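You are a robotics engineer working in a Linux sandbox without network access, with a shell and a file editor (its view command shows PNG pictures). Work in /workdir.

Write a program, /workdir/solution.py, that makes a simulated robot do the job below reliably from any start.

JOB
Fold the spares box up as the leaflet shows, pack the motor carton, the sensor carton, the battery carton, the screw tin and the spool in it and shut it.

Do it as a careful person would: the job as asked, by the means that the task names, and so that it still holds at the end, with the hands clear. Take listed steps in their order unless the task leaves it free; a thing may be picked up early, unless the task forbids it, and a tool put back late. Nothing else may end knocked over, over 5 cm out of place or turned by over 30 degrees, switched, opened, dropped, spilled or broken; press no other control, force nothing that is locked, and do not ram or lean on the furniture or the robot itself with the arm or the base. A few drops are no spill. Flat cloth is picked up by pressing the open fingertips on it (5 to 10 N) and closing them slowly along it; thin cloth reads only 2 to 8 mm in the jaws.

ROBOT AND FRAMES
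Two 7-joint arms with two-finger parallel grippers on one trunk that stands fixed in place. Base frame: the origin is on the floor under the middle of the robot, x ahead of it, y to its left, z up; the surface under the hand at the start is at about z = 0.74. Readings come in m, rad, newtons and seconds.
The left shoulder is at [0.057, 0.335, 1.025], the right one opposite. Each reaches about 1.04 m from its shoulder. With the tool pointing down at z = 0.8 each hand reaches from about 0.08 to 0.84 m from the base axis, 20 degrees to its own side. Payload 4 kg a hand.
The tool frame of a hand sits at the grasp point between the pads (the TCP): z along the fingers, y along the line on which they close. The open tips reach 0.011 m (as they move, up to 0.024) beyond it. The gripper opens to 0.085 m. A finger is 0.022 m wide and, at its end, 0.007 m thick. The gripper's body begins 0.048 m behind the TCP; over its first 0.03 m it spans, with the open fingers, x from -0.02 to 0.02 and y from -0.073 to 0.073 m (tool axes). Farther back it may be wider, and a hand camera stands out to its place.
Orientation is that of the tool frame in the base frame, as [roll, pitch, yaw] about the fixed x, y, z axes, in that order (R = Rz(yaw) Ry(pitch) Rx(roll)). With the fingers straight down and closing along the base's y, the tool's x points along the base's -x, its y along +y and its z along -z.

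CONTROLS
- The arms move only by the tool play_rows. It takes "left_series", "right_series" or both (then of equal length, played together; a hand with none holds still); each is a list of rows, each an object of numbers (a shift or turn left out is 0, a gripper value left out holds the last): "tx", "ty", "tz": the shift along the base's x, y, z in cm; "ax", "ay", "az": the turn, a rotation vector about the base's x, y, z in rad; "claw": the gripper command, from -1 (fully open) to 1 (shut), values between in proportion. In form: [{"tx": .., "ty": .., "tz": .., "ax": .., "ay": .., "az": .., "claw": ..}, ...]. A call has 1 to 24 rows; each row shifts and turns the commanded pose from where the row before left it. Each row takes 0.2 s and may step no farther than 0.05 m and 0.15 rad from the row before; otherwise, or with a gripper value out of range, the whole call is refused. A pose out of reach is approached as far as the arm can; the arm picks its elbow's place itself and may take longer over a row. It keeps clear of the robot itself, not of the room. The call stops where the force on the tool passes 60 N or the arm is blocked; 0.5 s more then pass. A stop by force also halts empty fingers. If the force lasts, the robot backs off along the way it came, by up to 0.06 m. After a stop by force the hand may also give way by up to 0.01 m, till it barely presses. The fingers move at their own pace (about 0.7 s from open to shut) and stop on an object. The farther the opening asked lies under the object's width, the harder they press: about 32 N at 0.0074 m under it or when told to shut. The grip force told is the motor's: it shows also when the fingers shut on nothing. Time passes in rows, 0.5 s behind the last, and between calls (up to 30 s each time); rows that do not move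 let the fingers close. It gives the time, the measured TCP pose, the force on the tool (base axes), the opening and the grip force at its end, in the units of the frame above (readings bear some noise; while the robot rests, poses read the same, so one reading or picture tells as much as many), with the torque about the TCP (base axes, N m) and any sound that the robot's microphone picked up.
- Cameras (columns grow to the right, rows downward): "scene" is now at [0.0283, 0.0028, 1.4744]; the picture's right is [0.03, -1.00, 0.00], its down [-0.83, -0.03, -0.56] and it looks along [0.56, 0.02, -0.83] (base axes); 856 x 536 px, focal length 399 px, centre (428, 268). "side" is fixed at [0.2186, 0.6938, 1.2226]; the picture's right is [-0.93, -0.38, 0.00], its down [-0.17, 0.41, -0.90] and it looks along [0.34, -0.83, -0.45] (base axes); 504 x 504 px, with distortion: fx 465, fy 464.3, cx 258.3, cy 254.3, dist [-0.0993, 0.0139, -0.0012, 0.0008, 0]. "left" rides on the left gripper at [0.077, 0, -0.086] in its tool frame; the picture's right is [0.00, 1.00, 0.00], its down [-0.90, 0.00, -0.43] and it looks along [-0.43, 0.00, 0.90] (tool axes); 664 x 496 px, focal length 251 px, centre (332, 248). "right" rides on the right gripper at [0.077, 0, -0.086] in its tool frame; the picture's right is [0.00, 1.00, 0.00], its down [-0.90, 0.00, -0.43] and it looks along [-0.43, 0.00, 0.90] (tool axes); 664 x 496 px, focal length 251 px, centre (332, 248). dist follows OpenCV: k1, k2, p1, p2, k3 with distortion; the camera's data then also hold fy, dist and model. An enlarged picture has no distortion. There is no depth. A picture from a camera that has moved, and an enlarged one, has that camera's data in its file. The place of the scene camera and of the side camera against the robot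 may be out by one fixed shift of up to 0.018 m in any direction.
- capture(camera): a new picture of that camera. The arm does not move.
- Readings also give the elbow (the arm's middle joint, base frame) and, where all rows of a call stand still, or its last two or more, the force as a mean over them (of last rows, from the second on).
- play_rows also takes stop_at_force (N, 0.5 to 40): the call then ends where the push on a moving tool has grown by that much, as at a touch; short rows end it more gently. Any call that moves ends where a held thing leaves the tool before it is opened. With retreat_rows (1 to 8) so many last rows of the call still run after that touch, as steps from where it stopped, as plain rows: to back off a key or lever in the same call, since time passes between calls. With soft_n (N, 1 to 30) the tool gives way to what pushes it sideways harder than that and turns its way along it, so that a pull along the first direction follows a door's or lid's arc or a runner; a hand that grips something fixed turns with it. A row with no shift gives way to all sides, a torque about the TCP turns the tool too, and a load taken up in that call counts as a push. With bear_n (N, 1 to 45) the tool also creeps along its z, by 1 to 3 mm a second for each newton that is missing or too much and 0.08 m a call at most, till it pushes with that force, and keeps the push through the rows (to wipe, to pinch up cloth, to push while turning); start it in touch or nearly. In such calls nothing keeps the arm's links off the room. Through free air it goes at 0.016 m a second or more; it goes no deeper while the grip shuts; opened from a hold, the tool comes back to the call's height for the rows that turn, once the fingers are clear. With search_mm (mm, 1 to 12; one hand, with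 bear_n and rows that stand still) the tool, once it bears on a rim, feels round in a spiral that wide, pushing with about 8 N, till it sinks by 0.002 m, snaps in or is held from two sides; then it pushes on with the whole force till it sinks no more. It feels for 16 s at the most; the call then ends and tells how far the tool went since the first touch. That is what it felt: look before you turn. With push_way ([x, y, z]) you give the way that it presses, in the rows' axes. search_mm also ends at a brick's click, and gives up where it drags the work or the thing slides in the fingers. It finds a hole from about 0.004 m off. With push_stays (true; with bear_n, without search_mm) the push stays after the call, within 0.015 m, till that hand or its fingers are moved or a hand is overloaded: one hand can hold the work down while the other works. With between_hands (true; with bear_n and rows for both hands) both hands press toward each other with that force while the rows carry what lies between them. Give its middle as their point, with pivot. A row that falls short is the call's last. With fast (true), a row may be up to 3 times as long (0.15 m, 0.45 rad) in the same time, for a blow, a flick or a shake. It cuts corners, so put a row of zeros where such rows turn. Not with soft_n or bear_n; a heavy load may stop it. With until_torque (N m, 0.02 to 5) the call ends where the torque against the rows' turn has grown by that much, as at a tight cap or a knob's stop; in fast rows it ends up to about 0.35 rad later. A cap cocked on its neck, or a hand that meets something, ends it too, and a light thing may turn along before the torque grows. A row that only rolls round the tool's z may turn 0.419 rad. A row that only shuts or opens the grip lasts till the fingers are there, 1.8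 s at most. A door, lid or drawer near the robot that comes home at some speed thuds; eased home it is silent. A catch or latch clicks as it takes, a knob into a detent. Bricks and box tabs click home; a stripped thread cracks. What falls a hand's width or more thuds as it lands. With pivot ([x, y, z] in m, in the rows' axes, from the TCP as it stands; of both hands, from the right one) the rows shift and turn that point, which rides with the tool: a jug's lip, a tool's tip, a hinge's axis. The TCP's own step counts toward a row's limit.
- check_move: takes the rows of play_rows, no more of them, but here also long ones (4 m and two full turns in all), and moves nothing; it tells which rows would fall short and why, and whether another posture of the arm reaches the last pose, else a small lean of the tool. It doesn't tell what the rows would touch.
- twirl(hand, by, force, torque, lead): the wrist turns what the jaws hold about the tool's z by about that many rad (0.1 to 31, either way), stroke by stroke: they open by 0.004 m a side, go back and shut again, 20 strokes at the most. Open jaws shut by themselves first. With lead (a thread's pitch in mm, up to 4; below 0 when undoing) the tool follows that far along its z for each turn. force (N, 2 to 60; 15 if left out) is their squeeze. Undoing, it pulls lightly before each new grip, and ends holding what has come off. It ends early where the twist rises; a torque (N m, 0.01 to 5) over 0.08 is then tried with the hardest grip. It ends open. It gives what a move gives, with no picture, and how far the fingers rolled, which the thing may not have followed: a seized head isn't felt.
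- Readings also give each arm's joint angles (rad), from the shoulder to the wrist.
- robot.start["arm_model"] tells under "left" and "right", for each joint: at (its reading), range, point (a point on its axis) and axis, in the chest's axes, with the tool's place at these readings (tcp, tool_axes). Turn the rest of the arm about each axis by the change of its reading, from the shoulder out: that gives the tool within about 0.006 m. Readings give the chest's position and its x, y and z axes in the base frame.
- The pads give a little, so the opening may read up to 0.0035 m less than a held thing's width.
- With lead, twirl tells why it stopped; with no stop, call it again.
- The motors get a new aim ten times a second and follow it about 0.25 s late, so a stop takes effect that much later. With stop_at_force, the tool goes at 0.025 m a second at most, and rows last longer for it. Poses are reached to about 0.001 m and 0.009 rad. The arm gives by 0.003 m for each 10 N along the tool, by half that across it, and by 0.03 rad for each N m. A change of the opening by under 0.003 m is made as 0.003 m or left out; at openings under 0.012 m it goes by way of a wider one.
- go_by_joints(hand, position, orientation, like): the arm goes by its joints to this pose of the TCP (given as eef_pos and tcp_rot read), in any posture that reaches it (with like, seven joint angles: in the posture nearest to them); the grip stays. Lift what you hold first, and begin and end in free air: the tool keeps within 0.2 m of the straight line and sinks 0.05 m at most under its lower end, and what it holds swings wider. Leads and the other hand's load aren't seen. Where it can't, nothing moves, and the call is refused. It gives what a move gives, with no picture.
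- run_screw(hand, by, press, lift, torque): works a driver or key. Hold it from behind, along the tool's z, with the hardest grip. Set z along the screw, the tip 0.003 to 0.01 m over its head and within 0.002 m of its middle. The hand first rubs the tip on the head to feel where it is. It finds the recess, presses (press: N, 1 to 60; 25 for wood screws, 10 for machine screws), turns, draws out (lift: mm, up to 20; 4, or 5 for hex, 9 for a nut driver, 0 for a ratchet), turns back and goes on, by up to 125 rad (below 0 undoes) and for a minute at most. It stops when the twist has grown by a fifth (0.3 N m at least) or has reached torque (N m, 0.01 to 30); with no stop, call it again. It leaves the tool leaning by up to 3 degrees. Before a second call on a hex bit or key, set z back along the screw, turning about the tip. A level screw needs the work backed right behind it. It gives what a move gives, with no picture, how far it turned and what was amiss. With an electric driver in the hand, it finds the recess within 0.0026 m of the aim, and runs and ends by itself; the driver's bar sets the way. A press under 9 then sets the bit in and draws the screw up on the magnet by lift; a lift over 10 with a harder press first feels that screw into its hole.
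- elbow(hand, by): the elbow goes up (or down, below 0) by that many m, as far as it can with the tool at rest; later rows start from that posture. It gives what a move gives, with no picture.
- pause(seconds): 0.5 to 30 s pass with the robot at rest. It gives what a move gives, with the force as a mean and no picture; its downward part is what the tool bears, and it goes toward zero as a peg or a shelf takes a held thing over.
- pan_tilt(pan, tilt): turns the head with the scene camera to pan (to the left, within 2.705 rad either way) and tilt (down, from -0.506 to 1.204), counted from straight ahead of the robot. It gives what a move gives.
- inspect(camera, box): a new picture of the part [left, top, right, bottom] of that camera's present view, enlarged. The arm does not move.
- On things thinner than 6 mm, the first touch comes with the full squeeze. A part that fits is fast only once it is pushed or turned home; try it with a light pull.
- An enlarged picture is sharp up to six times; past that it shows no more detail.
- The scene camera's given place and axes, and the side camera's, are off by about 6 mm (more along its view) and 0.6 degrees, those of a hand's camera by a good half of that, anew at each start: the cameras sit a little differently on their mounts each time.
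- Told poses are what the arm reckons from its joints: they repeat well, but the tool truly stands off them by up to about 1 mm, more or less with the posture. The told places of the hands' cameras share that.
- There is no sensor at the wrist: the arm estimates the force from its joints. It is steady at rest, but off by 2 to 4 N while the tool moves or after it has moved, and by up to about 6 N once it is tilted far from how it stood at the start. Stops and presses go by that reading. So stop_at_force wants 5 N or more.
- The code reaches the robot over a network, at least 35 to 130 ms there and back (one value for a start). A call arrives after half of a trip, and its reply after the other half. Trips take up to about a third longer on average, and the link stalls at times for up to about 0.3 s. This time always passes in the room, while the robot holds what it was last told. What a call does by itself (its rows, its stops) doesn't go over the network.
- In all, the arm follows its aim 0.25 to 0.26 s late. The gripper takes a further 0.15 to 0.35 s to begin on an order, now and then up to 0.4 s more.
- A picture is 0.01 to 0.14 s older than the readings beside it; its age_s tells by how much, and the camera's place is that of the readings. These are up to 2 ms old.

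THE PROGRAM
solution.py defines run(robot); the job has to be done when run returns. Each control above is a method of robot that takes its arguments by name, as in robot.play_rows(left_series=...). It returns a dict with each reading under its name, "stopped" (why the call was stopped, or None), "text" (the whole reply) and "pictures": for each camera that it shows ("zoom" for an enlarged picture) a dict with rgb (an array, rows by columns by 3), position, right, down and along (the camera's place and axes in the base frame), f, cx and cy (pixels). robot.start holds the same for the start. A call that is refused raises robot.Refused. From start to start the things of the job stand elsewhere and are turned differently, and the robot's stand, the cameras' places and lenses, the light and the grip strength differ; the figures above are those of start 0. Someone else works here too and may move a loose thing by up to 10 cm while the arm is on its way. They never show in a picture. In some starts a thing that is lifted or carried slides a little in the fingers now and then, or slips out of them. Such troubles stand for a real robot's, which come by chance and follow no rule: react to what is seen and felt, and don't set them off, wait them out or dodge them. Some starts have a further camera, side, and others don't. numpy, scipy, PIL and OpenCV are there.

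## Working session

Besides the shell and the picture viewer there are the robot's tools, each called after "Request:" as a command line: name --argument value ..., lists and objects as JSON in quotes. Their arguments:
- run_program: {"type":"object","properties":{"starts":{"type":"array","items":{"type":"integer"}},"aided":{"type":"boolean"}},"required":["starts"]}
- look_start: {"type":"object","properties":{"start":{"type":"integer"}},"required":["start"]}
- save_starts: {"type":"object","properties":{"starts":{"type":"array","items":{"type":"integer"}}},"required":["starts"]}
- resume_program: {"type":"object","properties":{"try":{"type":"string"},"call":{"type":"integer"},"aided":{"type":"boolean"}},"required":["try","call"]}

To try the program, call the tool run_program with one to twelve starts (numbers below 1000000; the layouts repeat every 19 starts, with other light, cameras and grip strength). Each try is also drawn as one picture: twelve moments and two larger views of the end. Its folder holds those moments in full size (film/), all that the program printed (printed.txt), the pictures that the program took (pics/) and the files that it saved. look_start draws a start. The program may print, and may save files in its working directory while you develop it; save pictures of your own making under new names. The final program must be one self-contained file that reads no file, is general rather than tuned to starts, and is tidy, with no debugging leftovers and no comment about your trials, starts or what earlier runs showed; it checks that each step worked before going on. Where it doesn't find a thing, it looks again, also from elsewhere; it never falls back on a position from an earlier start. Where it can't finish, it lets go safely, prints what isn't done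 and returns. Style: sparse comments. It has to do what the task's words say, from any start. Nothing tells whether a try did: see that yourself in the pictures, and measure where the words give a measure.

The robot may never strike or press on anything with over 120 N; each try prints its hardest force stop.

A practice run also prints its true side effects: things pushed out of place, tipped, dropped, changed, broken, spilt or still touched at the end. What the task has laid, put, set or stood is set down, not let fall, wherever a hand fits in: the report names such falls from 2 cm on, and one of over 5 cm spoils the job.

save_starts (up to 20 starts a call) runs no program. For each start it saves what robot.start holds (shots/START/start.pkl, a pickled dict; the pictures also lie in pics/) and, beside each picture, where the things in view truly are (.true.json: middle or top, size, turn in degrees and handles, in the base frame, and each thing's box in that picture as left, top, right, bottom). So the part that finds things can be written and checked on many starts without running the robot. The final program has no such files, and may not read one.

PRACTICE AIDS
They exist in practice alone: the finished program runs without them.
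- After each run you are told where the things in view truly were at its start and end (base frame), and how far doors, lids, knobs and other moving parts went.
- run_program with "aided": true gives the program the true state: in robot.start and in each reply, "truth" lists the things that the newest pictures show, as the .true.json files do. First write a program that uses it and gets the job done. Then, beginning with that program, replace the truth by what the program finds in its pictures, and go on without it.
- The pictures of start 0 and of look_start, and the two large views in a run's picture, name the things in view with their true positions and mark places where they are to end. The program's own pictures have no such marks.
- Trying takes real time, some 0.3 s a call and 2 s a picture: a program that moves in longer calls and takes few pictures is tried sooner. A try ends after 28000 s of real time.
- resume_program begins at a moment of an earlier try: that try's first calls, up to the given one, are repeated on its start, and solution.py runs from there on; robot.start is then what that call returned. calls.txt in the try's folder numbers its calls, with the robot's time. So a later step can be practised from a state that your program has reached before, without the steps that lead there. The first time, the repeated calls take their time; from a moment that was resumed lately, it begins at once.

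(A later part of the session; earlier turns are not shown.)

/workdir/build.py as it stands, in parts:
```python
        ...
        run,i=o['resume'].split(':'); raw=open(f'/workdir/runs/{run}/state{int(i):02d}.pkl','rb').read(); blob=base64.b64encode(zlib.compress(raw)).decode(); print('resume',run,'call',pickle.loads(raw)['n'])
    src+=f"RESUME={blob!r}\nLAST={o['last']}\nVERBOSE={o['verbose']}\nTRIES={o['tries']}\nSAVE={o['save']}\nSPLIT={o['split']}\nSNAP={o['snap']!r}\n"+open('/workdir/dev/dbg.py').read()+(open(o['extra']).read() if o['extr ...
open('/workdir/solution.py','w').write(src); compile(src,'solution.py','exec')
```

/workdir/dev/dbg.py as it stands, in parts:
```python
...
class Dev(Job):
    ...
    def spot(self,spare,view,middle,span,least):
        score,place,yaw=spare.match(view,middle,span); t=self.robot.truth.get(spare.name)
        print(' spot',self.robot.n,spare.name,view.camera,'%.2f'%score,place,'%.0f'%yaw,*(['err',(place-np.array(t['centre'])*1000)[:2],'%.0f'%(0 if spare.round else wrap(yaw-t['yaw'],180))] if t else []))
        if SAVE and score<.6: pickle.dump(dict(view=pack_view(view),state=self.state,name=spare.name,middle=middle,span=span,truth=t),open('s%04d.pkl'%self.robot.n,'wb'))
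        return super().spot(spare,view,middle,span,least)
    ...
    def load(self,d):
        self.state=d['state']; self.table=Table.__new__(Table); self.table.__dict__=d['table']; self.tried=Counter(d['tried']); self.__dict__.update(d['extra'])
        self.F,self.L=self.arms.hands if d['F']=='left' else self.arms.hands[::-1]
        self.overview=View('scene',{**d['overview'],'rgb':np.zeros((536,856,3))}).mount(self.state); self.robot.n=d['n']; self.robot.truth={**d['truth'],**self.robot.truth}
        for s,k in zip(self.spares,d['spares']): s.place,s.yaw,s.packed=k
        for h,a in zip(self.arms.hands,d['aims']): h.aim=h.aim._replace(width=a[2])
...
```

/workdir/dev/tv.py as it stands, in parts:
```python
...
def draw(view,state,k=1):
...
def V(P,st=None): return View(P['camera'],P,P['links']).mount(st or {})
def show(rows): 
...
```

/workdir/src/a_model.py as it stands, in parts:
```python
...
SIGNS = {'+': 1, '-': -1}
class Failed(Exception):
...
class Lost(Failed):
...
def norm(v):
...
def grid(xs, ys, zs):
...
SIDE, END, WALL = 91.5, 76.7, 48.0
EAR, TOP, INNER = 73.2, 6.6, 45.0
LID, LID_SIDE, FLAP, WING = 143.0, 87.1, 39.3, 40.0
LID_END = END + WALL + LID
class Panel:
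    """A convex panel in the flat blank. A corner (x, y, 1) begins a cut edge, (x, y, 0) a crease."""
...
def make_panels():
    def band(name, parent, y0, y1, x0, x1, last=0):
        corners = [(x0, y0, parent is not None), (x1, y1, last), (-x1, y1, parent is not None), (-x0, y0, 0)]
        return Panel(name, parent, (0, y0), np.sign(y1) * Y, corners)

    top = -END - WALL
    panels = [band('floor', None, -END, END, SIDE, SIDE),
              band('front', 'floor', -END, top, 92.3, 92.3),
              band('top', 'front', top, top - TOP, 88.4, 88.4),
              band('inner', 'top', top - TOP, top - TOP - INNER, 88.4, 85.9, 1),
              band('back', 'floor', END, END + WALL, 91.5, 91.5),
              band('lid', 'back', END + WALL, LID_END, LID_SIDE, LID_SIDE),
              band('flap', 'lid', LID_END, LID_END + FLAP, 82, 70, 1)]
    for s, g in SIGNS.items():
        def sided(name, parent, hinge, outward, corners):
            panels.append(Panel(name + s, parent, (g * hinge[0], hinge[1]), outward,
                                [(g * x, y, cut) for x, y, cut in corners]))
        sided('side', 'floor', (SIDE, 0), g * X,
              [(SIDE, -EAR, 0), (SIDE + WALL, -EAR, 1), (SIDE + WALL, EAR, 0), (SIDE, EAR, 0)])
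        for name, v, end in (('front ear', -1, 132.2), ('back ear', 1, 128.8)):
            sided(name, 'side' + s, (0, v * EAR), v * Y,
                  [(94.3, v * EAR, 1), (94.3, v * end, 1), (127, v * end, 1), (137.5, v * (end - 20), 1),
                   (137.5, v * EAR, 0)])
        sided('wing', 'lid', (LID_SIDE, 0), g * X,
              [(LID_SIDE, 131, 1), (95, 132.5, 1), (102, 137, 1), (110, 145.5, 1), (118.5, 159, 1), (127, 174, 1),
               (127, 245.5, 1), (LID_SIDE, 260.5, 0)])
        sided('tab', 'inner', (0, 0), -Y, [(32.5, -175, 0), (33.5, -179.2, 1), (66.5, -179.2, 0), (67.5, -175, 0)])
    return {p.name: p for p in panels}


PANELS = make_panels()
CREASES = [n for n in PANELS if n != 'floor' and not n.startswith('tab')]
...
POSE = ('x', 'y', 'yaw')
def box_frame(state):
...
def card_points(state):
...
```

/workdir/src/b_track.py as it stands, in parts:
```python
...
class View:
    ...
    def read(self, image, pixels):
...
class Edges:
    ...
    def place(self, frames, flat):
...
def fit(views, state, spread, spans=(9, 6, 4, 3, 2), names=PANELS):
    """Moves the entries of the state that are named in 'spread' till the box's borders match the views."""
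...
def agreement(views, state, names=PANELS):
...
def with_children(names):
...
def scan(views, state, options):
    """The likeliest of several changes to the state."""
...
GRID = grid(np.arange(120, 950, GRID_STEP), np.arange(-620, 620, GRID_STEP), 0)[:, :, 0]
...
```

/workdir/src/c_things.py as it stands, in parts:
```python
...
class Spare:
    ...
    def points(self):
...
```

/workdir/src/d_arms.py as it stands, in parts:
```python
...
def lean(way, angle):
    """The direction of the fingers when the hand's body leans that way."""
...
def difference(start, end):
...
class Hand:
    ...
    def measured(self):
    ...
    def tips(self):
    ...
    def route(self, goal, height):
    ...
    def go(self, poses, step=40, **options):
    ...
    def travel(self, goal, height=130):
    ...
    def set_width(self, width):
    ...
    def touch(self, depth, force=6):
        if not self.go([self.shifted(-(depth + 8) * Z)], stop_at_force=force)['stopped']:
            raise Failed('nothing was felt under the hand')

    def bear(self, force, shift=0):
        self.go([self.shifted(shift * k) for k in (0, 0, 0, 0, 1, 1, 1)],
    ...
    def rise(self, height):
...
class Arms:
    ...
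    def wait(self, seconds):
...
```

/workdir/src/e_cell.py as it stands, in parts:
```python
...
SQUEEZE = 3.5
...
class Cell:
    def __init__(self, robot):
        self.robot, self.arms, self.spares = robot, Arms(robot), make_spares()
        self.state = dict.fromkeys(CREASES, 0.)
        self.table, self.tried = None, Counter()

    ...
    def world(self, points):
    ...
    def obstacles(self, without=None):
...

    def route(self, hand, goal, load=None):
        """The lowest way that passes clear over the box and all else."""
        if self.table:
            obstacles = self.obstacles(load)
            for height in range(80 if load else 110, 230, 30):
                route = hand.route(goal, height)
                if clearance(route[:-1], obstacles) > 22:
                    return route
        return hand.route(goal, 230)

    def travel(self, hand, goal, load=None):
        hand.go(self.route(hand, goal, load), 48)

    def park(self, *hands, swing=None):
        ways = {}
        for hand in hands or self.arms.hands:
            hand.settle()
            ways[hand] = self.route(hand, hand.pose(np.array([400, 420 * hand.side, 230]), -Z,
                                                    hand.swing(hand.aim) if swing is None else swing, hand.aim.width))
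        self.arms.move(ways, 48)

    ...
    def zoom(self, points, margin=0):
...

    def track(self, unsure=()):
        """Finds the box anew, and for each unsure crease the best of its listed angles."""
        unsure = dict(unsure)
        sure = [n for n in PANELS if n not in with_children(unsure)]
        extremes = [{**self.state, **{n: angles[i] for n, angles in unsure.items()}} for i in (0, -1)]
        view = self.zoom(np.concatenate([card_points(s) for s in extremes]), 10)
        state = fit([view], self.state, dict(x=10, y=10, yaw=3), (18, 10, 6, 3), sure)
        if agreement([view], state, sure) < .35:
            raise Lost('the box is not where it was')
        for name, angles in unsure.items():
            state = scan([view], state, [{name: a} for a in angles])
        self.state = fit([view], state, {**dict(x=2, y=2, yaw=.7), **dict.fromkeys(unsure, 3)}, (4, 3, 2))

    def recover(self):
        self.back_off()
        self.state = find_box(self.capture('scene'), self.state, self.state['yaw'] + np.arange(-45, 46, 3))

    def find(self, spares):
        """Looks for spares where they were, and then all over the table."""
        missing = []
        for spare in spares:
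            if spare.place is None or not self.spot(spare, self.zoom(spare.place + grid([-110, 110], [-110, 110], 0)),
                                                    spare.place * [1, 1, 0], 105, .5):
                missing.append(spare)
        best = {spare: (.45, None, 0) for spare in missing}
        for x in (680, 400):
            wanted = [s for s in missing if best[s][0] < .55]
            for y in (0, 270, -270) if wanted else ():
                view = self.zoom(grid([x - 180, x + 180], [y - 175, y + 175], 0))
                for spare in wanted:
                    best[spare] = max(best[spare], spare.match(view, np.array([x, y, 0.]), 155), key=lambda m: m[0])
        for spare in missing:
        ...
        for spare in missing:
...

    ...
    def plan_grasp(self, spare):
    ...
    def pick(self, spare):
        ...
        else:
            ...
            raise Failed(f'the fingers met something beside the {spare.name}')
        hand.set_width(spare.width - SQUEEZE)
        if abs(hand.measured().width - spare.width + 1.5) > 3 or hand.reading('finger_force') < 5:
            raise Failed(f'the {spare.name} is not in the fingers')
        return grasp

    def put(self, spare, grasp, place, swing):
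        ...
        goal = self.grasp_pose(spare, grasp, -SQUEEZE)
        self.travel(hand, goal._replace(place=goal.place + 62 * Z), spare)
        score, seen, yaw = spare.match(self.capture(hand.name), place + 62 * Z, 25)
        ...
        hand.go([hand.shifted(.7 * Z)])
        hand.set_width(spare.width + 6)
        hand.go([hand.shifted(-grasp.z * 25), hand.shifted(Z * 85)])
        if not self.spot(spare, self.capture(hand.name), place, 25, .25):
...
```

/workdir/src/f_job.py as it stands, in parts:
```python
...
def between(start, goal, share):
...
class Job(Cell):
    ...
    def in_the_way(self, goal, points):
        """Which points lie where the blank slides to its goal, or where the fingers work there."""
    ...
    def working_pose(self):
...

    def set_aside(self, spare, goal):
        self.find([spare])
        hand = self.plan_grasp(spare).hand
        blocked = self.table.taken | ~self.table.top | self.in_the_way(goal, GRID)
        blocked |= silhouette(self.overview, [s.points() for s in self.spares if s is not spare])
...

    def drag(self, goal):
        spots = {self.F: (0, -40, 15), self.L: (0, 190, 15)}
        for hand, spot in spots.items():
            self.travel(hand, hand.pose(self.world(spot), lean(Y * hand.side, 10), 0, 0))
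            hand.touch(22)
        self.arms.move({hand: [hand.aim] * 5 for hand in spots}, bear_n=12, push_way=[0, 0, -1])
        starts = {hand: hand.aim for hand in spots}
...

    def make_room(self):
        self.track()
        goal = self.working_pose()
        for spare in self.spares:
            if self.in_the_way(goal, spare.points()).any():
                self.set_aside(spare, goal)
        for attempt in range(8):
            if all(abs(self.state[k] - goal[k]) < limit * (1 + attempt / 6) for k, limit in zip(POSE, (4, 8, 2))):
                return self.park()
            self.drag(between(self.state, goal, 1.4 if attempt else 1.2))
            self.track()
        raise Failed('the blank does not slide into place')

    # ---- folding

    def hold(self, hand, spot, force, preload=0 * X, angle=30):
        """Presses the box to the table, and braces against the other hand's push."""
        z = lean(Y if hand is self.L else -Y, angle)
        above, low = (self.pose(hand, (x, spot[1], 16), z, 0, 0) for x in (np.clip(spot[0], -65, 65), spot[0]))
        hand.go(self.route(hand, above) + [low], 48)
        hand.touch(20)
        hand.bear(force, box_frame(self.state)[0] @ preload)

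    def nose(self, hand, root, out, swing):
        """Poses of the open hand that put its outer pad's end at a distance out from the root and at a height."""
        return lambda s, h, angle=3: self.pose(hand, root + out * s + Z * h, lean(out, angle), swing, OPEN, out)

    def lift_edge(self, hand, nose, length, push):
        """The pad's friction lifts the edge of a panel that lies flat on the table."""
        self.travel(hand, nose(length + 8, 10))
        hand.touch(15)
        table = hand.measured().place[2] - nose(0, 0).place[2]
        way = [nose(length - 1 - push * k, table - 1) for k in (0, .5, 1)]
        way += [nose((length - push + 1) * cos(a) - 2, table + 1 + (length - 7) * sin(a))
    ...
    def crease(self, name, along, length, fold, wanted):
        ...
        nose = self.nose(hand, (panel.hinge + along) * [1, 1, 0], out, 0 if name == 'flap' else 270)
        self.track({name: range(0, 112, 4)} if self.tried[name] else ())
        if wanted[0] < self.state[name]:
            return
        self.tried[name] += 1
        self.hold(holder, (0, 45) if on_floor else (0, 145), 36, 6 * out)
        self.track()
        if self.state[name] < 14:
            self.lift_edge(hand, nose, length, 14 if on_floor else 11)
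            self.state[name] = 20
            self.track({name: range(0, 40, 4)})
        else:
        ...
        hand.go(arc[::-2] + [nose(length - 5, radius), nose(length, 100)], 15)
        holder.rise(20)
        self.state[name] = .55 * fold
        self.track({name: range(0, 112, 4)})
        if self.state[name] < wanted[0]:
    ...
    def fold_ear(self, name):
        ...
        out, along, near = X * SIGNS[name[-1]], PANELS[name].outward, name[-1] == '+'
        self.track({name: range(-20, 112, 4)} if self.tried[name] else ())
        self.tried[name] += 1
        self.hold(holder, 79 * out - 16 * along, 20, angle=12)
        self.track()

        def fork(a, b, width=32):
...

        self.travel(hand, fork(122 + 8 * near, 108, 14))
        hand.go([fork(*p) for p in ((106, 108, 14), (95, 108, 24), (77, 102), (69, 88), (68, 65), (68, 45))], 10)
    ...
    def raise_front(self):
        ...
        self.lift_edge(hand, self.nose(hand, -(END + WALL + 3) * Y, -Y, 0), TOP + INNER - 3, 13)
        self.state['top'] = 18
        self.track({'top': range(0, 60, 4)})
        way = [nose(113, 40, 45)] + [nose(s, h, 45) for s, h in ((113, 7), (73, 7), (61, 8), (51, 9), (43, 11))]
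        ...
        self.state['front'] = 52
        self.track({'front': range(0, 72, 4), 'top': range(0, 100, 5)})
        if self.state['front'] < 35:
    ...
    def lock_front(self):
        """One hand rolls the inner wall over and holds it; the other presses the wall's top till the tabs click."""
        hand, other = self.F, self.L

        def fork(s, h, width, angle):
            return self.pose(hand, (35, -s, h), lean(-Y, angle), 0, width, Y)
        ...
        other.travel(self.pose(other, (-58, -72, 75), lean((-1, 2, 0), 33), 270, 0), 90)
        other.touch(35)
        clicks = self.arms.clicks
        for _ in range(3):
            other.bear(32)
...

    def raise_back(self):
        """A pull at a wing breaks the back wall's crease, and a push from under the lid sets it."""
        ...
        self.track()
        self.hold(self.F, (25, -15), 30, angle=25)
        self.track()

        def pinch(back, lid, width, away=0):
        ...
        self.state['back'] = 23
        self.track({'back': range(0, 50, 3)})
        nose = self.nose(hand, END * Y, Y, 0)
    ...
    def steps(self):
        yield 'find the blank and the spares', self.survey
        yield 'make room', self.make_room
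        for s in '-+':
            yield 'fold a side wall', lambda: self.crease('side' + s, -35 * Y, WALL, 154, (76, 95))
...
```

```bash
cd /workdir && head -c 3000 runs/046_start6/printed.txt
```

```text
STEP 9 lock the front wall call 199
   . 200 F [  36 -179   55] w60 [ 0 -1 -1] L [ 1 30  4] w0 [ 2  7 35] fr=51 to=1 in=23 box 1 0
   . 201 F [  35 -154   60] w60 [ 1 -1 -2] L [ 1 30  4] w0 [ 2  7 34] fr=54 to=1 in=23 box 1 0
   . 202 F [  35 -130   65] w60 [ 0 -3 -2] L [ 1 30  4] w0 [ 2  7 34] fr=70 to=2 in=23 box 1 0
   . 203 F [  35 -105   68] w60 [ 0 -2  0] L [ 1 30  4] w0 [ 2  6 34] fr=84 to=3 in=26 box 1 -1
   . 204 F [ 35 -85  63] w61 [-1 -3  2] L [ 1 30  4] w0 [ 2  6 34] fr=91 to=9 in=37 box 1 -1
   . 205 F [ 35 -69  47] w59 [ 0 -3  6] L [ 1 30  4] w0 [ 2  6 34] fr=92 to=17 in=64 box 1 -1
   . 206 F [ 35 -66  42] w60 [ 0 -3  5] L [ 1 30  4] w0 [ 2  6 34] fr=92 to=18 in=75 box 1 -1
   . 207 F [ 35 -58  41] w49 [ 1  3 14] L [ 1 30  4] w0 [ 1  6 35] fr=92 to=16 in=84 box 1 -1
   . 208 F [ 36 -63  25] w35 [-1  1  2] L [ 1 30  4] w0 [ 1  6 35] fr=89 to=13 in=121 box 1 -1
   . 209 F [ 35 -65  21] w26 [1 4 4] L [ 1 30  4] w0 [ 1  6 35] fr=90 to=18 in=128 box 1 -1
   . 210 F [ 35 -69  20] w20 [1 1 2] L [ 1 29  4] w0 [ 1  5 35] fr=90 to=33 in=125 box 1 -1
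   . 211 F [ 35 -72  19] w14 [1 1 4] L [ 1 29  4] w0 [ 1  5 35] fr=90 to=44 in=124 box 1 -1
   . 212 F [ 35 -74  17] w9 [ 2 -1  3] L [ 1 29  4] w0 [ 1  5 35] fr=91 to=58 in=122 box 1 -1
   . 213 F [ 35 -74  16] w9 [ 2 -1  2] L [ 1 29  4] w0 [ 1  5 35] fr=91 to=59 in=121 box 1 -1
   . 214 F [ 35 -68  17] w23 [ 1 -2  2] L [ 1 29  4] w0 [ 1  5 35] fr=89 to=46 in=112 box 1 -1
   . 215 F [ 34 -67  16] w23 [0 0 1] L [ 5 33 53] w0 [-1 -1  2] fr=89 to=46 in=112 box 1 -1
   . 216 F [ 34 -68  16] w23 [ 0 -1  0] L [-37 -38  89] w0 [ 0  0 -1] fr=89 to=46 in=112 box 1 -1
   . 217 F [ 34 -68  16] w23 [ 1 -1  0] L [-57 -72  76] w0 [ 1 -1  1] fr=89 to=45 in=112 box 1 -1
   . 218 F [ 34 -68  16] w23 [ 0 -1  0] L [-57 -72  56] w0 [1 0 1] fr=89 to=46 in=112 box 1 -1
   . 219 F [ 34 -70  16] w24 [-1 -5  0] L [-57 -77  54] w0 [ 4  7 29] fr=89 to=60 in=104 box -2 0
   . 220 F [ 33 -75  16] w10 [-2 -4  0] L [-59 -74  53] w0 [ 6 12 32] fr=90 to=68 in=112 box -2 -2
   . 221 F [ 32 -76  16] w10 [-2 -6  1] L [-59 -74  53] w0 [ 5 11 32] fr=90 to=68 in=112 box -2 -3
   . 222 F [ 33 -75  16] w10 [ 0 -4  0] L [-58 -72  53] w0 [0 1 8] fr=90 to=67 in=113 box -1 -3
   . 223 F [ 33 -75  16] w10 [-1 -3  0] L [-58 -72  53] w0 [0 1 8] fr=90 to=66 in=114 box -1 -3
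   . 224 F [ 33 -76  16] w10 [-3 -7  0] L [-59 -74  53] w0 [ 8 15 35] fr=90 to=67 in=113 box -1 -3
   . 225 F [ 34 -70  16] w23 [-2 -5 -2] L [-59 -79  53] w0 [ 4  3 34] fr=90 to=70 in=109 box -5 -1
   . 226 F [ 34 -70  16] w23 [-3 -4 -1] L [-59 -79  53] w0 [ 3  2 32] fr=90 to=70 in=109 box -6 0
   . 227 F [ 34 -75  16] w10 [-3 -3 -1] L [-60 -75  52] w0 [ 6 11 34] fr=90 to=72 in=108 box -5 -3
   . 228 F [ 34 -75  16] w10 [-3 -4 -1] L [-60 -75  52] w0 [ 5 11 34] fr=90 to=73 in=108 box -5 -3
   . 229 F [ 34 -76  16] w10 [-1 -3  1] L [-59 -73  53] w0 [-2  1  8] fr=90 to=72 in=108 box -3 -3
   . 230 F [ 34 -76  16] w10 [-1 -3  1] L [-59 -73  53] w0 [-2  1  8] fr=90 to=72 in=108 b
```

```bash
cd /workdir && cat > dev/tt.py <<'E'
exec(open('/workdir/dev/tv.py').read())
ims=[]
for f in sys.argv[2:]:
    d=pickle.load(open(f'/workdir/runs/{sys.argv[1]}/t{int(f):04d}.pkl','rb')); v=V(d['view'],d['after'])
    ims.append(draw(v,d['after'])); print(f,{k:(round(d['after'][k],1),round(d['truth'].get(k,-99),1)) for k in [*POSE,*CREASES]})
show([ims[i:i+2] for i in range(0,len(ims),2)])
E
python3 dev/tt.py 046_start6 241 258 262 269
```

```text
241 {'x': (np.float64(456.2), 455.0), 'y': (np.float64(184.8), 185.0), 'yaw': (np.float64(179.8), 180.0), 'front': (np.float64(89.8), 89.4), 'top': (88, 85.6), 'inner': (91, 93.5), 'back': (0.0, 0.0), 'lid': (0.0, -0.1), 'flap': (0.0, 0.7), 'side+': (np.float64(86.6), 89.1), 'front ear+': (np.float64(87.7), 89.6), 'back ear+': (np.float64(89.2), 88.2), 'wing+': (0.0, 0.1), 'side-': (np.float64(84.4), 89.1), 'front ear-': (np.float64(88.1), 89.6), 'back ear-': (np.float64(87.8), 87.5), 'wing-': (0.0, 0.1)}
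258 {'x': (np.float64(459.6), 457.0), 'y': (np.float64(181.7), 182.0), 'yaw': (np.float64(179.2), 180.0), 'front': (np.float64(89.8), 89.4), 'top': (88, 85.6), 'inner': (91, 93.5), 'back': (0.0, -0.0), 'lid': (0.0, 0.0), 'flap': (np.float64(57.4), 57.1), 'side+': (np.float64(86.6), 89.1), 'front ear+': (np.float64(87.7), 89.6), 'back ear+': (np.float64(89.2), 88.1), 'wing+': (0.0, 0.2), 'side-': (np.float64(84.4), 89.0), 'front ear-': (np.float64(88.1), 89.6), 'back ear-': (np.float64(87.8), 87.4), 'wing-': (0.0, 0.2)}
262 {'x': (np.float64(459.3), 457.0), 'y': (np.float64(181.5), 181.0), 'yaw': (np.float64(179.4), 180.0), 'front': (np.float64(89.8), 89.4), 'top': (88, 85.6), 'inner': (91, 93.5), 'back': (0.0, -0.0), 'lid': (0.0, 0.1), 'flap': (np.float64(57.4), 57.0), 'side+': (np.float64(86.6), 89.1), 'front ear+': (np.float64(87.7), 89.6), 'back ear+': (np.float64(89.2), 88.1), 'wing+': (0.0, 0.2), 'side-': (np.float64(84.4), 89.0), 'front ear-': (np.float64(88.1), 89.6), 'back ear-': (np.float64(87.8), 87.4), 'wing-': (0.0, 0.2)}
269 {'x': (np.float64(459.3), 457.0), 'y': (np.float64(181.5), 180.0), 'yaw': (np.float64(179.4), -179.0), 'front': (np.float64(89.8), 89.4), 'top': (88, 85.6), 'inner': (91, 93.5), 'back': (0.0, -0.1), 'lid': (0.0, 0.1), 'flap': (np.float64(57.4), 57.0), 'side+': (np.float64(86.6), 89.0), 'front ear+': (np.float64(87.7), 89.6), 'back ear+': (np.float64(89.2), 88.1), 'wing+': (20, 20.8), 'side-': (np.float64(84.4), 89.0), 'front ear-': (np.float64(88.1), 89.6), 'back ear-': (np.float64(87.8), 87.4), 'wing-': (0.0, 0.2)}
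```

View /workdir/pics/m.png

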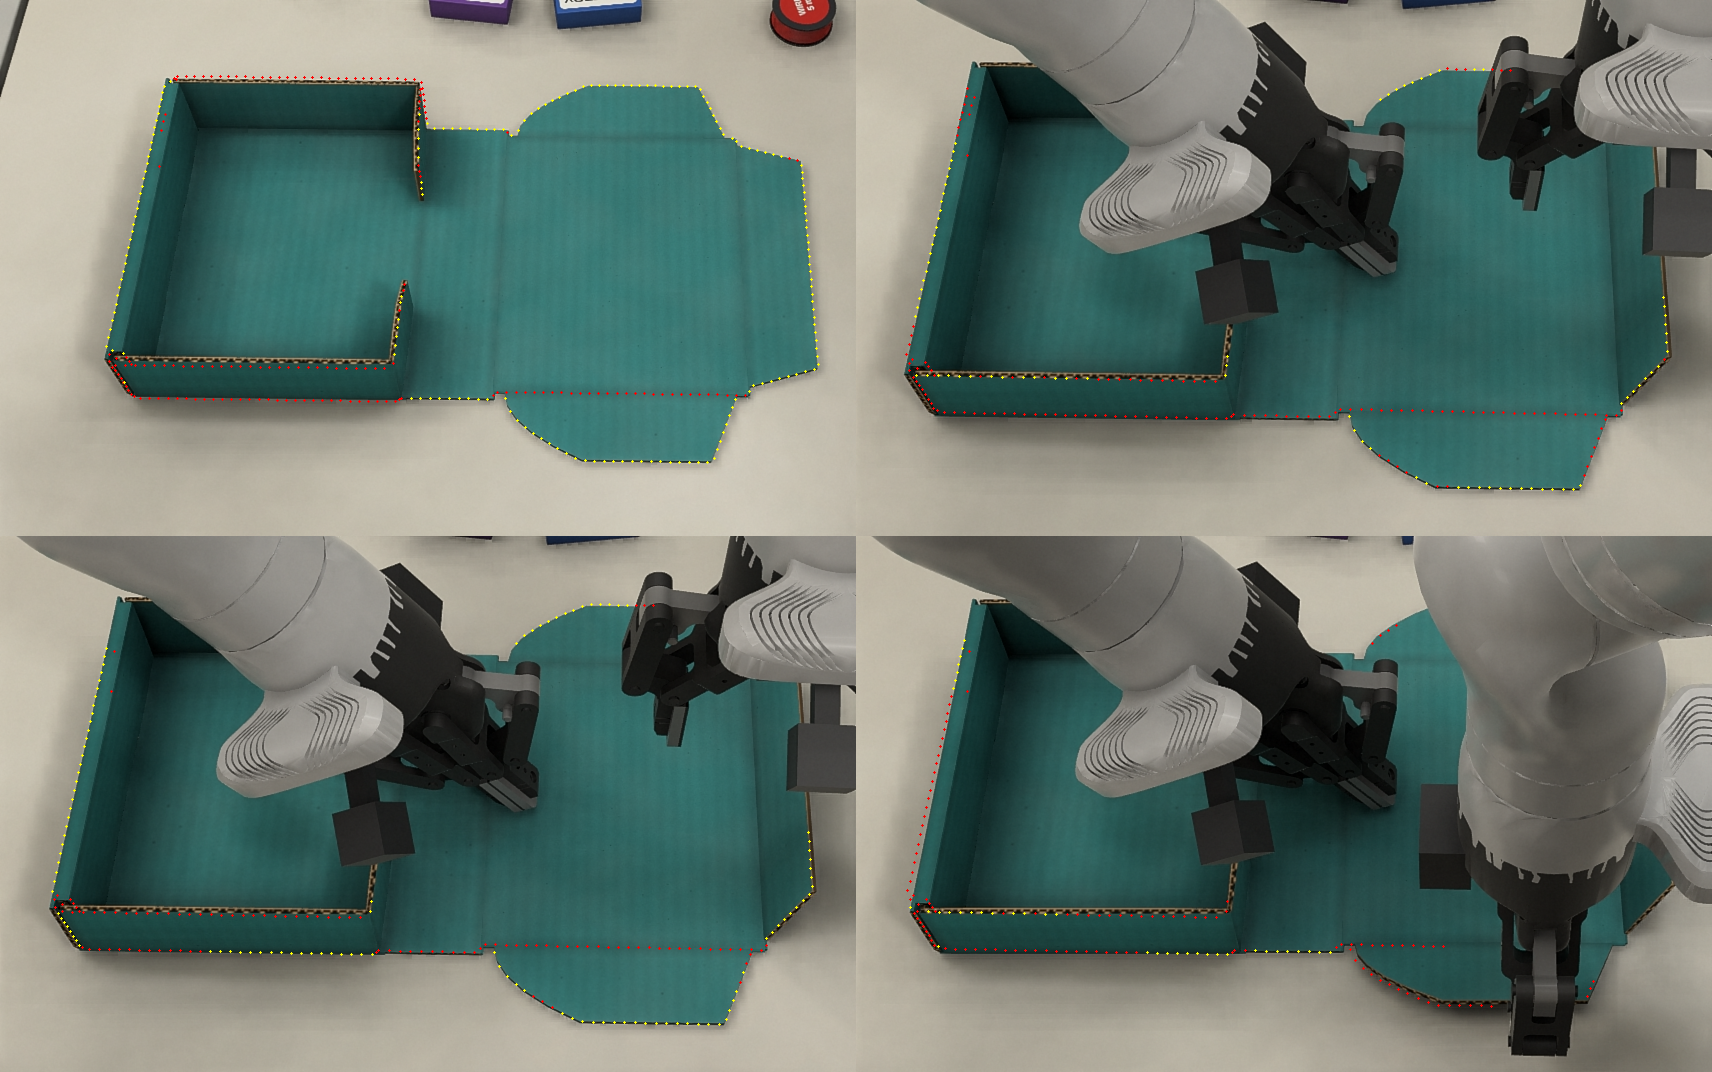

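```bash
cd /workdir && python3 - <<'E'
s=open('src/a_model.py').read()
old=s[s.index("    def band(name"):s.index("    for s, g in SIGNS.items():\n        def sided")]
new='''    def band(name, parent, y0, y1, x0, x1, sides=1, last=0):
        corners = [(x0, y0, sides), (x1, y1, last), (-x1, y1, sides), (-x0, y0, 0)]
        return Panel(name, parent, (0, y0), np.sign(y1) * Y, corners)

    top = -END - WALL
    panels = [band('floor', None, -END, END, SIDE, SIDE, sides=0),
              band('front', 'floor', -END, top, 92.3, 92.3),
              band('top', 'front', top, top - TOP, 88.4, 88.4),
              band('inner', 'top', top - TOP, top - TOP - INNER, 88.4, 85.9, last=1),
              band('back', 'floor', END, END + WALL, 91.5, 91.5),
              band('lid', 'back', END + WALL, LID_END, LID_SIDE, LID_SIDE, sides=0),
              band('flap', 'lid', LID_END, LID_END + FLAP, 82, 70, last=1)]
'''
s=s.replace(old,new)
open('src/a_model.py','w').write(s)

s=open('src/f_job.py').read()
old=s[s.index("        clicks = self.arms.clicks\n"):s.index("    def raise_back")]
new='''        for force in (36, 42, 45, 45, 45, 45):
            other.bear(force)
            for pose in (tight, loose):
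                if self.arms.clicks < 2:
                    hand.go([pose] * 3)
                    self.arms.wait(2)
            if self.arms.clicks >= 2:
                break
        other.rise(50)
        hand.go([fork(53, 16, 30, 0), fork(53, 80, 30, 0)])
        self.state.update({n: 89.3 for n in CREASES if n.startswith(('side', 'front'))}, top=86, inner=93.5)
        self.park(swing=0)
        self.track({'front': range(40, 96, 5)})
        if self.state['front'] < 82 or self.arms.clicks < 2:
            raise Failed('the front wall did not lock')

'''
s=s.replace(old,new)
s=s.replace("""        other.touch(35)
        for force""","""        other.touch(28)
        for force""").replace("        hand, other = self.F, self.L\n\n        def fork(s, h, width, angle)","        hand, other, self.arms.clicks = self.F, self.L, 0\n\n        def fork(s, h, width, angle)")
s=s.replace("""        hand.touch(20)
        hand.bear(force, box_frame(self.state)[0] @ preload)
""","""        hand.touch(20)
        if hand.tips()[2] > 9:
            raise Failed('the fingers met something above the card')
        hand.bear(force, box_frame(self.state)[0] @ preload)
        self.track(held=True)
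""")
s=s.replace("6 * out)\n        self.track()\n","6 * out)\n").replace("angle=12)\n        self.track()\n","angle=12)\n").replace("-6 * Y)\n        self.track()\n","-6 * Y)\n").replace("angle=25)\n        self.track()\n","angle=25)\n")
s=s.replace("self.track({name: range(0, 40, 4)})","self.track({name: range(0, 40, 4)}, held=True)")
s=s.replace("""        self.state['top'] = 18
        self.track({'top': range(0, 60, 4)})""","""        self.state['top'] = 18
        self.track({'top': range(0, 60, 4)}, held=True)""")
s=s.replace("self.track({'front': range(0, 72, 4), 'top': range(0, 100, 5)})","self.track({'front': range(0, 72, 4), 'top': range(0, 100, 5)}, held=True)")
s=s.replace("self.track({'back': range(0, 50, 3)})","self.track({'back': range(0, 50, 3)}, held=True)")
s=s.replace("""        holder.rise(20)
        self.state[name] = .55 * fold""","""        holder.rise(20)
        self.park()
        self.state[name] = .55 * fold""")
open('src/f_job.py','w').write(s)

s=open('src/e_cell.py').read()
old=s[s.index("    def track(self"):s.index("    def recover")]
new='''    def track(self, unsure=(), held=False):
        """Finds the box anew, and for each unsure crease the best of its listed angles."""
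        unsure = dict(unsure)
        sure = [n for n in PANELS if n not in with_children(unsure)]
        extremes = [{**self.state, **{n: angles[i] for n, angles in unsure.items()}} for i in (0, -1)]
        view = self.zoom(np.concatenate([card_points(s) for s in extremes]), 10)
        spread = dict(x=4, y=4, yaw=1) if held else dict(x=10, y=10, yaw=3)
        state = fit([view], self.state, spread, (18, 10, 6, 3), sure)
        if agreement([view], state, sure) < (.2 if held else .35):
            raise Lost('the box is not where it was')
        for name, angles in unsure.items():
            state = scan([view], state, [{name: a} for a in angles])
        self.state = fit([view], state, {**dict(x=2, y=2, yaw=.7), **dict.fromkeys(unsure, 3)}, (4, 3, 2))

'''
s=s.replace(old,new)
open('src/e_cell.py','w').write(s)
E
python3 build.py resume=045_start6:9 last=13 verbose="{9:['front','top','inner']}" split=0
```

```text
resume 045_start6 call 199
```

Request:
resume_program --try "045_start6" --call 199 --aided true

```text
start 6: the program ran to its end; ended at 598 s after 77 calls; force stops 0; side effects: none; picture: runs/047_start6/film.png
truly, at the start (base frame, m): spares box middle [0.462, 0.166, 0.741], turned 155.0 degrees; motor carton middle [0.696, 0.207, 0.75], turned -146.0 degrees; spares box inside top [0.461, 0.165, 0.743], turned 155.0 degrees; sensor carton middle [0.651, 0.087, 0.749], turned 83.0 degrees; battery carton middle [0.651, 0.005, 0.748], turned 98.0 degrees; screw tin middle [0.709, 0.028, 0.748], turned -99.0 degrees; spool middle [0.639, -0.131, 0.749], turned 13.0 degrees; spares box inner wall middle [0.528, 0.307, 0.741], turned to -0.0 degrees (shut 90.0, open 0.0); spares box wall top middle [0.517, 0.282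, 0.741], turned to -0.0 degrees (shut 90.0, open 0.0); spares box front wall middle [0.505, 0.258, 0.741], turned to -0.0 degrees (shut 90.0, open 0.0); spares box right front ear middle [0.401, 0.308, 0.741], turned to -0.0 degrees (shut 90.0, open 0.0); spares box left front ear middle [0.61, 0.21, 0.741], turned to -0.0 degrees (shut 90.0, open 0.0); alcohol bottle middle [0.453, -0.258, 0.786], turned -90.0 degrees; flux bottle middle [0.392, -0.258, 0.772], turned -90.0 degrees; glue remover bottle middle [0.515, -0.258, 0.777], turned -90.0 degrees; lens fluid bottle middle [0.335, -0.258, 0.781], turned -90.0 degrees
truly, at the end (base frame, m): spares box middle [0.464, 0.181, 0.742], turned -170.0 degrees; motor carton middle [0.696, 0.207, 0.75], turned -146.0 degrees; spares box inside top [0.464, 0.18, 0.743], turned -170.0 degrees; sensor carton middle [0.651, 0.087, 0.749], turned 83.0 degrees; battery carton middle [0.633, 0.003, 0.757], turned 103.0 degrees; screw tin middle [0.709, 0.028, 0.748], turned -99.0 degrees; spool middle [0.639, -0.131, 0.749], turned 13.0 degrees; cleaning caddy middle [0.42, -0.45, 0.754], turned -90.0 degrees; alcohol bottle middle [0.453, -0.258, 0.786], turned -90.0 degrees; spares box wall top middle [0.452, 0.254, 0.79], turned to 85.6 degrees (shut 90.0, open 0.0); flux bottle middle [0.392, -0.258, 0.772], turned -90.0 degrees; lens fluid bottle middle [0.335, -0.258, 0.781], turned -90.0 degrees; spares box front wall middle [0.451, 0.257, 0.766], turned to 89.4 degrees (shut 90.0, open 0.0); glue remover bottle middle [0.515, -0.258, 0.777], turned -90.0 degrees; spares box right front ear middle [0.39, 0.243, 0.766], turned to 89.6 degrees (shut 90.0, open 0.0); spares box inner wall middle [0.453, 0.25, 0.766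], turned to 93.5 degrees (shut 90.0, open 0.0)
truly, parts that move: spares box inner wall turns from 90 (shut) to 0 (open) degrees: -0 at the start, -0 to 126.6 on the way, 93.5 at the end; spares box wall top turns from 90 (shut) to 0 (open) degrees: -0 at the start, -0 to 86.1 on the way, 85.6 at the end; spares box front wall turns from 90 (shut) to 0 (open) degrees: -0 at the start, -0 to 92.2 on the way, 89.4 at the end; spares box right front ear turns from 90 (shut) to 0 (open) degrees: -0 at the start, -0 to 105.8 on the way, 89.6 at the end; spares box left front ear turns from 90 (shut) to 0 (open) degrees: -0 at the start, -0 to 104.2 on the way, 89.6 at the end; spares box back wall turns from 90 (shut) to 0 (open) degrees: 0.1 at the start, -0.1 to 0.1 on the way, -0 at the end; spares box right back ear turns from 90 (shut) to 0 (open) degrees: 88.3 at the start, 88.1 to 88.3 on the way, 88.1 at the end; spares box left back ear turns from 90 (shut) to 0 (open) degrees: 87.5 at the start, 85 to 87.8 on the way, 85 at the end
[-1 -1  2] L [ 1 30  4] w0 [ 1  6 35] fr=91 to=58 in=121 box 1 -1
   . 210 F [ 35 -68  17] w23 [-2 -1  0] L [ 1 30  4] w0 [ 1  6 35] fr=89 to=46 in=112 box 1 -1
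   . 211 F [ 35 -67  16] w23 [1 0 0] L [ 5 33 52] w0 [-2  1  3] fr=89 to=46 in=112 box 1 -1
   . 212 F [ 34 -68  16] w23 [ 0  0 -1] L [-36 -38  90] w0 [0 1 2] fr=89 to=46 in=112 box 1 -1
   . 213 F [ 34 -68  16] w23 [ 0  0 -1] L [-56 -72  76] w0 [ 0 -2  0] fr=89 to=46 in=113 box 1 -1
   . 214 F [ 34 -68  16] w23 [ 0 -1 -1] L [-56 -72  56] w0 [1 0 2] fr=89 to=46 in=113 box 1 -1
   . 215 F [ 34 -69  15] w24 [-1 -4 -1] L [-57 -80  52] w0 [ 5  2 31] fr=89 to=72 in=100 box -7 3
   . 216 F [ 34 -74  16] w14 [-2 -3  0] L [-60 -74  51] w0 [ 7 12 37] fr=90 to=72 in=108 box -4 1
   . 217 F [ 33 -75  16] w14 [-2 -4 -1] L [-60 -75  51] w0 [ 6 11 36] fr=90 to=72 in=108 box -5 0
  !! 218 ['heard: click, click']
   . 218 F [ 35 -68  15] w22 [-1 -2 -2] L [-60 -80  48] w0 [ 4  4 35] fr=89 to=85 in=94 box -12 4
   . 219 F [ 35 -68  15] w22 [-1 -2 -2] L [-60 -80  48] w0 [ 4  3 35] fr=89 to=86 in=94 box -13 4
   . 220 F [ 35 -68  15] w22 [ 0  0 -1] L [-56 -72  66] w0 [ 2  1 -1] fr=89 to=86 in=93 box -10 0
   . 221 F [ 34 -68  80] w30 [0 1 0] L [-56 -72  66] w0 [-1  0  2] fr=89 to=86 in=93 box -10 0
   . 222 F [  54 -235  229] w30 [ 1  1 -1] L [ 18 385 192] w0 [ 0 -1  0] fr=89 to=86 in=93 box -10 0
   . 223 F [  54 -235  229] w30 [ 1  2 -1] L [ 53 604 231] w0 [2 1 1] fr=89 to=86 in=93 box -10 0
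 track 224 464 184 188.8 err 0.6 0.3 -0.2 agree 0.71 fr=90(89)
STEP 10 fold the flap call 224
 track 225 463 184 188.8 err 0.4 0.3 -0.2 agree 0.70 
 track 229 466 182 188.7 err 0.6 -0.1 -0.3 agree 0.70 
 track 235 466 181 188.7 err 1.0 0.5 -0.3 agree 0.66 fl=24(24)
 track 241 465 182 188.8 err 1.2 0.0 -0.2 agree 0.70 fl=58(~57)
STEP 11 fold a wing call 241
 track 242 465 182 188.8 err 1.1 -0.0 -0.2 agree 0.70 
 track 246 466 182 188.7 err 1.6 -0.1 -0.3 agree 0.70 
 track 253 465 181 189.3 err 1.4 -0.2 -0.7 agree 0.59 wi+=21(21)
 track 259 460 182 189.2 err 0.5 -0.1 0.2 agree 0.66 wi+=102(~100)
STEP 12 fold a wing call 259
 track 260 460 182 189.2 err 0.5 -0.2 0.2 agree 0.65 
 track 264 464 180 189.0 err 1.2 0.3 -0.0 agree 0.65 
 track 270 464 180 189.1 err 1.4 0.3 0.1 agree 0.62 wi-=-1(0)
 track 276 465 182 189.3 err 0.9 0.7 -0.7 agree 0.65 wi-=-0(~0)
FAILED 276 fold a wing the wing- rests at -0 degrees
END 12 call 276 x=464 y=181 ya=-170 in=94 to=86 fr=89 fe+=90 fe-=90 si+=89 be+=88 ba=-0 wi+=100 li=0 be-=85 wi-=0 fl=57 si-=89
```

```bash
cd /workdir && python3 - <<'E'
s=open('src/e_cell.py').read()
old=s[s.index("        missing = []\n"):s.index("        best = {spare: (.45")]
new='''        known = [s for s in spares if s.place is not None]
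        view = self.zoom([s.place + grid([-110, 110], [-110, 110], 0) for s in known]) if known else None
        missing = [s for s in spares if s not in known or not self.spot(s, view, s.place * [1, 1, 0], 105, .5)]
'''
s=s.replace(old,new)
s=s.replace('''    def park(self''','''    def lower(self, hand, goal, height=25):
        """Travels to the goal, and feels its way down the last stretch."""
        self.travel(hand, goal._replace(place=goal.place + height * Z))
        if hand.go([goal], stop_at_force=8)['stopped']:
            raise Failed('the fingers met something on their way down')

    def feel(self, hand, goal):
        """Lowers the hand till it touches, as it should about at the goal. Tells how far above it that was."""
        self.travel(hand, goal._replace(place=goal.place + 26 * Z))
        height = hand.touch(28) - goal.place[2]
        if height > 5:
            raise Failed('the fingers met something on their way down')
        return height

    def park(self''')
s=s.replace("self.table, self.tried = None, Counter()","self.table, self.goal, self.tried = None, None, Counter()")
open('src/e_cell.py','w').write(s)

s=open('src/d_arms.py').read()
s=s.replace("""            raise Failed('nothing was felt under the hand')
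""","""            raise Failed('nothing was felt under the hand')
        return self.aim.place[2]
""")
open('src/d_arms.py','w').write(s)

s=open('src/f_job.py').read()
old=s[s.index("    def make_room"):s.index("    # ---- folding")]
new='''    def make_room(self):
        """Slides the box square in front of the robot, and sets aside the spares that lie too near."""
        loose = [s for s in self.spares if not s.packed]
        self.track()
        self.find(loose)
        self.goal = self.goal or self.working_pose()
        for attempt in range(8):
            slack = 1 + attempt / 6 if attempt else 2
            placed = all(abs(self.state[k] - self.goal[k]) < limit * slack for k, limit in zip(POSE, (5, 10, 2)))
            if placed and attempt:
                self.park()
            for spare in loose if placed or not attempt else ():
                if self.in_the_way(self.state if placed else self.goal, spare.points()).any():
                    self.set_aside(spare)
            if placed:
                return
            self.drag(between(self.state, self.goal, 1.4 if attempt else 1.2))
            self.track()
        raise Failed('the box does not slide into place')

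'''
s=s.replace(old,new)
s=s.replace("def set_aside(self, spare, goal):\n        self.find([spare])\n        hand = self.plan_grasp(spare).hand\n","def set_aside(self, spare):\n").replace("self.in_the_way(goal, GRID)","self.in_the_way(self.goal, GRID)")
s=s.replace("""        spots = {self.F: (0, -40, 15), self.L: (0, 190, 15)}
        for hand, spot in spots.items():
            self.travel(hand, hand.pose(self.world(spot), lean(Y * hand.side, 10), 0, 0))
            hand.touch(22)
""","""        spots = {self.F: (0, -15, 4), self.L: (0, 200, 4)}
        for hand, spot in spots.items():
            self.feel(hand, hand.pose(self.world(spot), lean(Y * hand.side, 10), 0, 0))
""")
old=s[s.index("        z = lean(Y if hand is self.L else -Y, angle)\n        above"):s.index("        hand.bear(force, box_frame(self.state)[0] @ preload)")]
new='''        z = lean(Y if hand is self.L else -Y, angle)
        if abs(spot[0]) > 65:
            self.travel(hand, self.pose(hand, (.8 * spot[0], spot[1], 30), z, 0, 0))
        self.feel(hand, self.pose(hand, (*spot[:2], 5), z, 0, 0))
'''
s=s.replace(old,new)
s=s.replace("""        self.travel(hand, nose(length + 8, 10))
        hand.touch(15)
        table = hand.measured().place[2] - nose(0, 0).place[2]
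""","""        table = self.feel(hand, nose(length + 8, 0))
""")
s=s.replace("self.travel(hand, fork(122 + 8 * near, 108, 14))","self.lower(hand, fork(122 + 8 * near, 108, 14), 15)")
s=s.replace("""        self.track({name: range(0, 112, 4)} if self.tried[name] else ())
        if wanted[0] < self.state[name]:
            return
""","""        self.make_room()
""")
s=s.replace("""        self.track({name: range(-20, 112, 4)} if self.tried[name] else ())
        self.tried[name] += 1
""","""        self.make_room()
""").replace("        self.tried[name] += 1\n","")
s=s.replace("        self.track()\n        self.hold(self.L, (0, 30)","        self.make_room()\n        self.hold(self.L, (0, 30)").replace("        self.track()\n        self.hold(self.F, (25, -15)","        self.make_room()\n        self.hold(self.F, (25, -15)")
old=s[s.index("        for force in (36, 42"):s.index("        other.rise(50)")]
new='''        loose, axes = fork(66, 16, 15, 0), box_frame(self.state)[0]
        for force, shift in ((36, 5), (42, 0), (45, 0), (45, 0), (45, 0), (45, 0)):
            other.bear(force, shift * axes[:, 1])
            for pose in (tight, loose):
                if self.arms.clicks < 2:
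                    hand.go([pose] * 3)
                    self.arms.wait(2)
            if self.arms.clicks >= 2:
                break
'''
s=s.replace(old,new)
s=s.replace("hand.go([fork(53, 16, 30, 0), fork(53, 80, 30, 0)])","hand.go([fork(60, 16, 26, 0)] * 3 + [fork(60, 80, 26, 0)])")
s=s.replace("        yield 'make room', self.make_room\n","        yield 'make room', self.make_room\n")
open('src/f_job.py','w').write(s)

s=open('src/e_cell.py').read()
s=s.replace('''    def travel(self, hand, goal, load=None):
        hand.go(self.route(hand, goal, load), 48)
''','''    def travel(self, hand, goal):
        near = norm(goal.place - hand.aim.place) < 20 and norm(difference(hand.aim, goal)[1]) < 5
        hand.go([goal] if near else self.route(hand, goal), 48)
''').replace("def route(self, hand, goal, load=None):","def route(self, hand, goal):").replace("""            obstacles = self.obstacles(load)
            for height in range(80 if load else 110, 230, 30):""","""            obstacles = self.obstacles(self.arms.load)
            for height in range(110, 230, 30):""").replace("goal.place + 62 * Z), spare)","goal.place + 62 * Z))")
s=s.replace("        hand.set_width(spare.width - SQUEEZE)\n","        hand.set_width(spare.width - SQUEEZE)\n        self.arms.load = spare\n").replace("        hand.set_width(spare.width + 6)\n","        self.arms.load = None\n        hand.set_width(spare.width + 6)\n")
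open('src/e_cell.py','w').write(s)
s=open('dev/dbg.py').read()
s=s.replace("""        print(' spot',""","""        if score<.8 or span<100 or not t or norm((place-np.array(t['centre'])*1000)[:2])>3 or norm(place-middle)>3: print(' spot',""")
s=s.replace("self.__dict__.update(d['extra'])","self.__dict__.update(d['extra'])")
open('dev/dbg.py','w').write(s)
E
python3 build.py resume=045_start6:9 last=13 verbose="{9:['front','top','inner']}" split=0
```

```text
resume 045_start6 call 199
```

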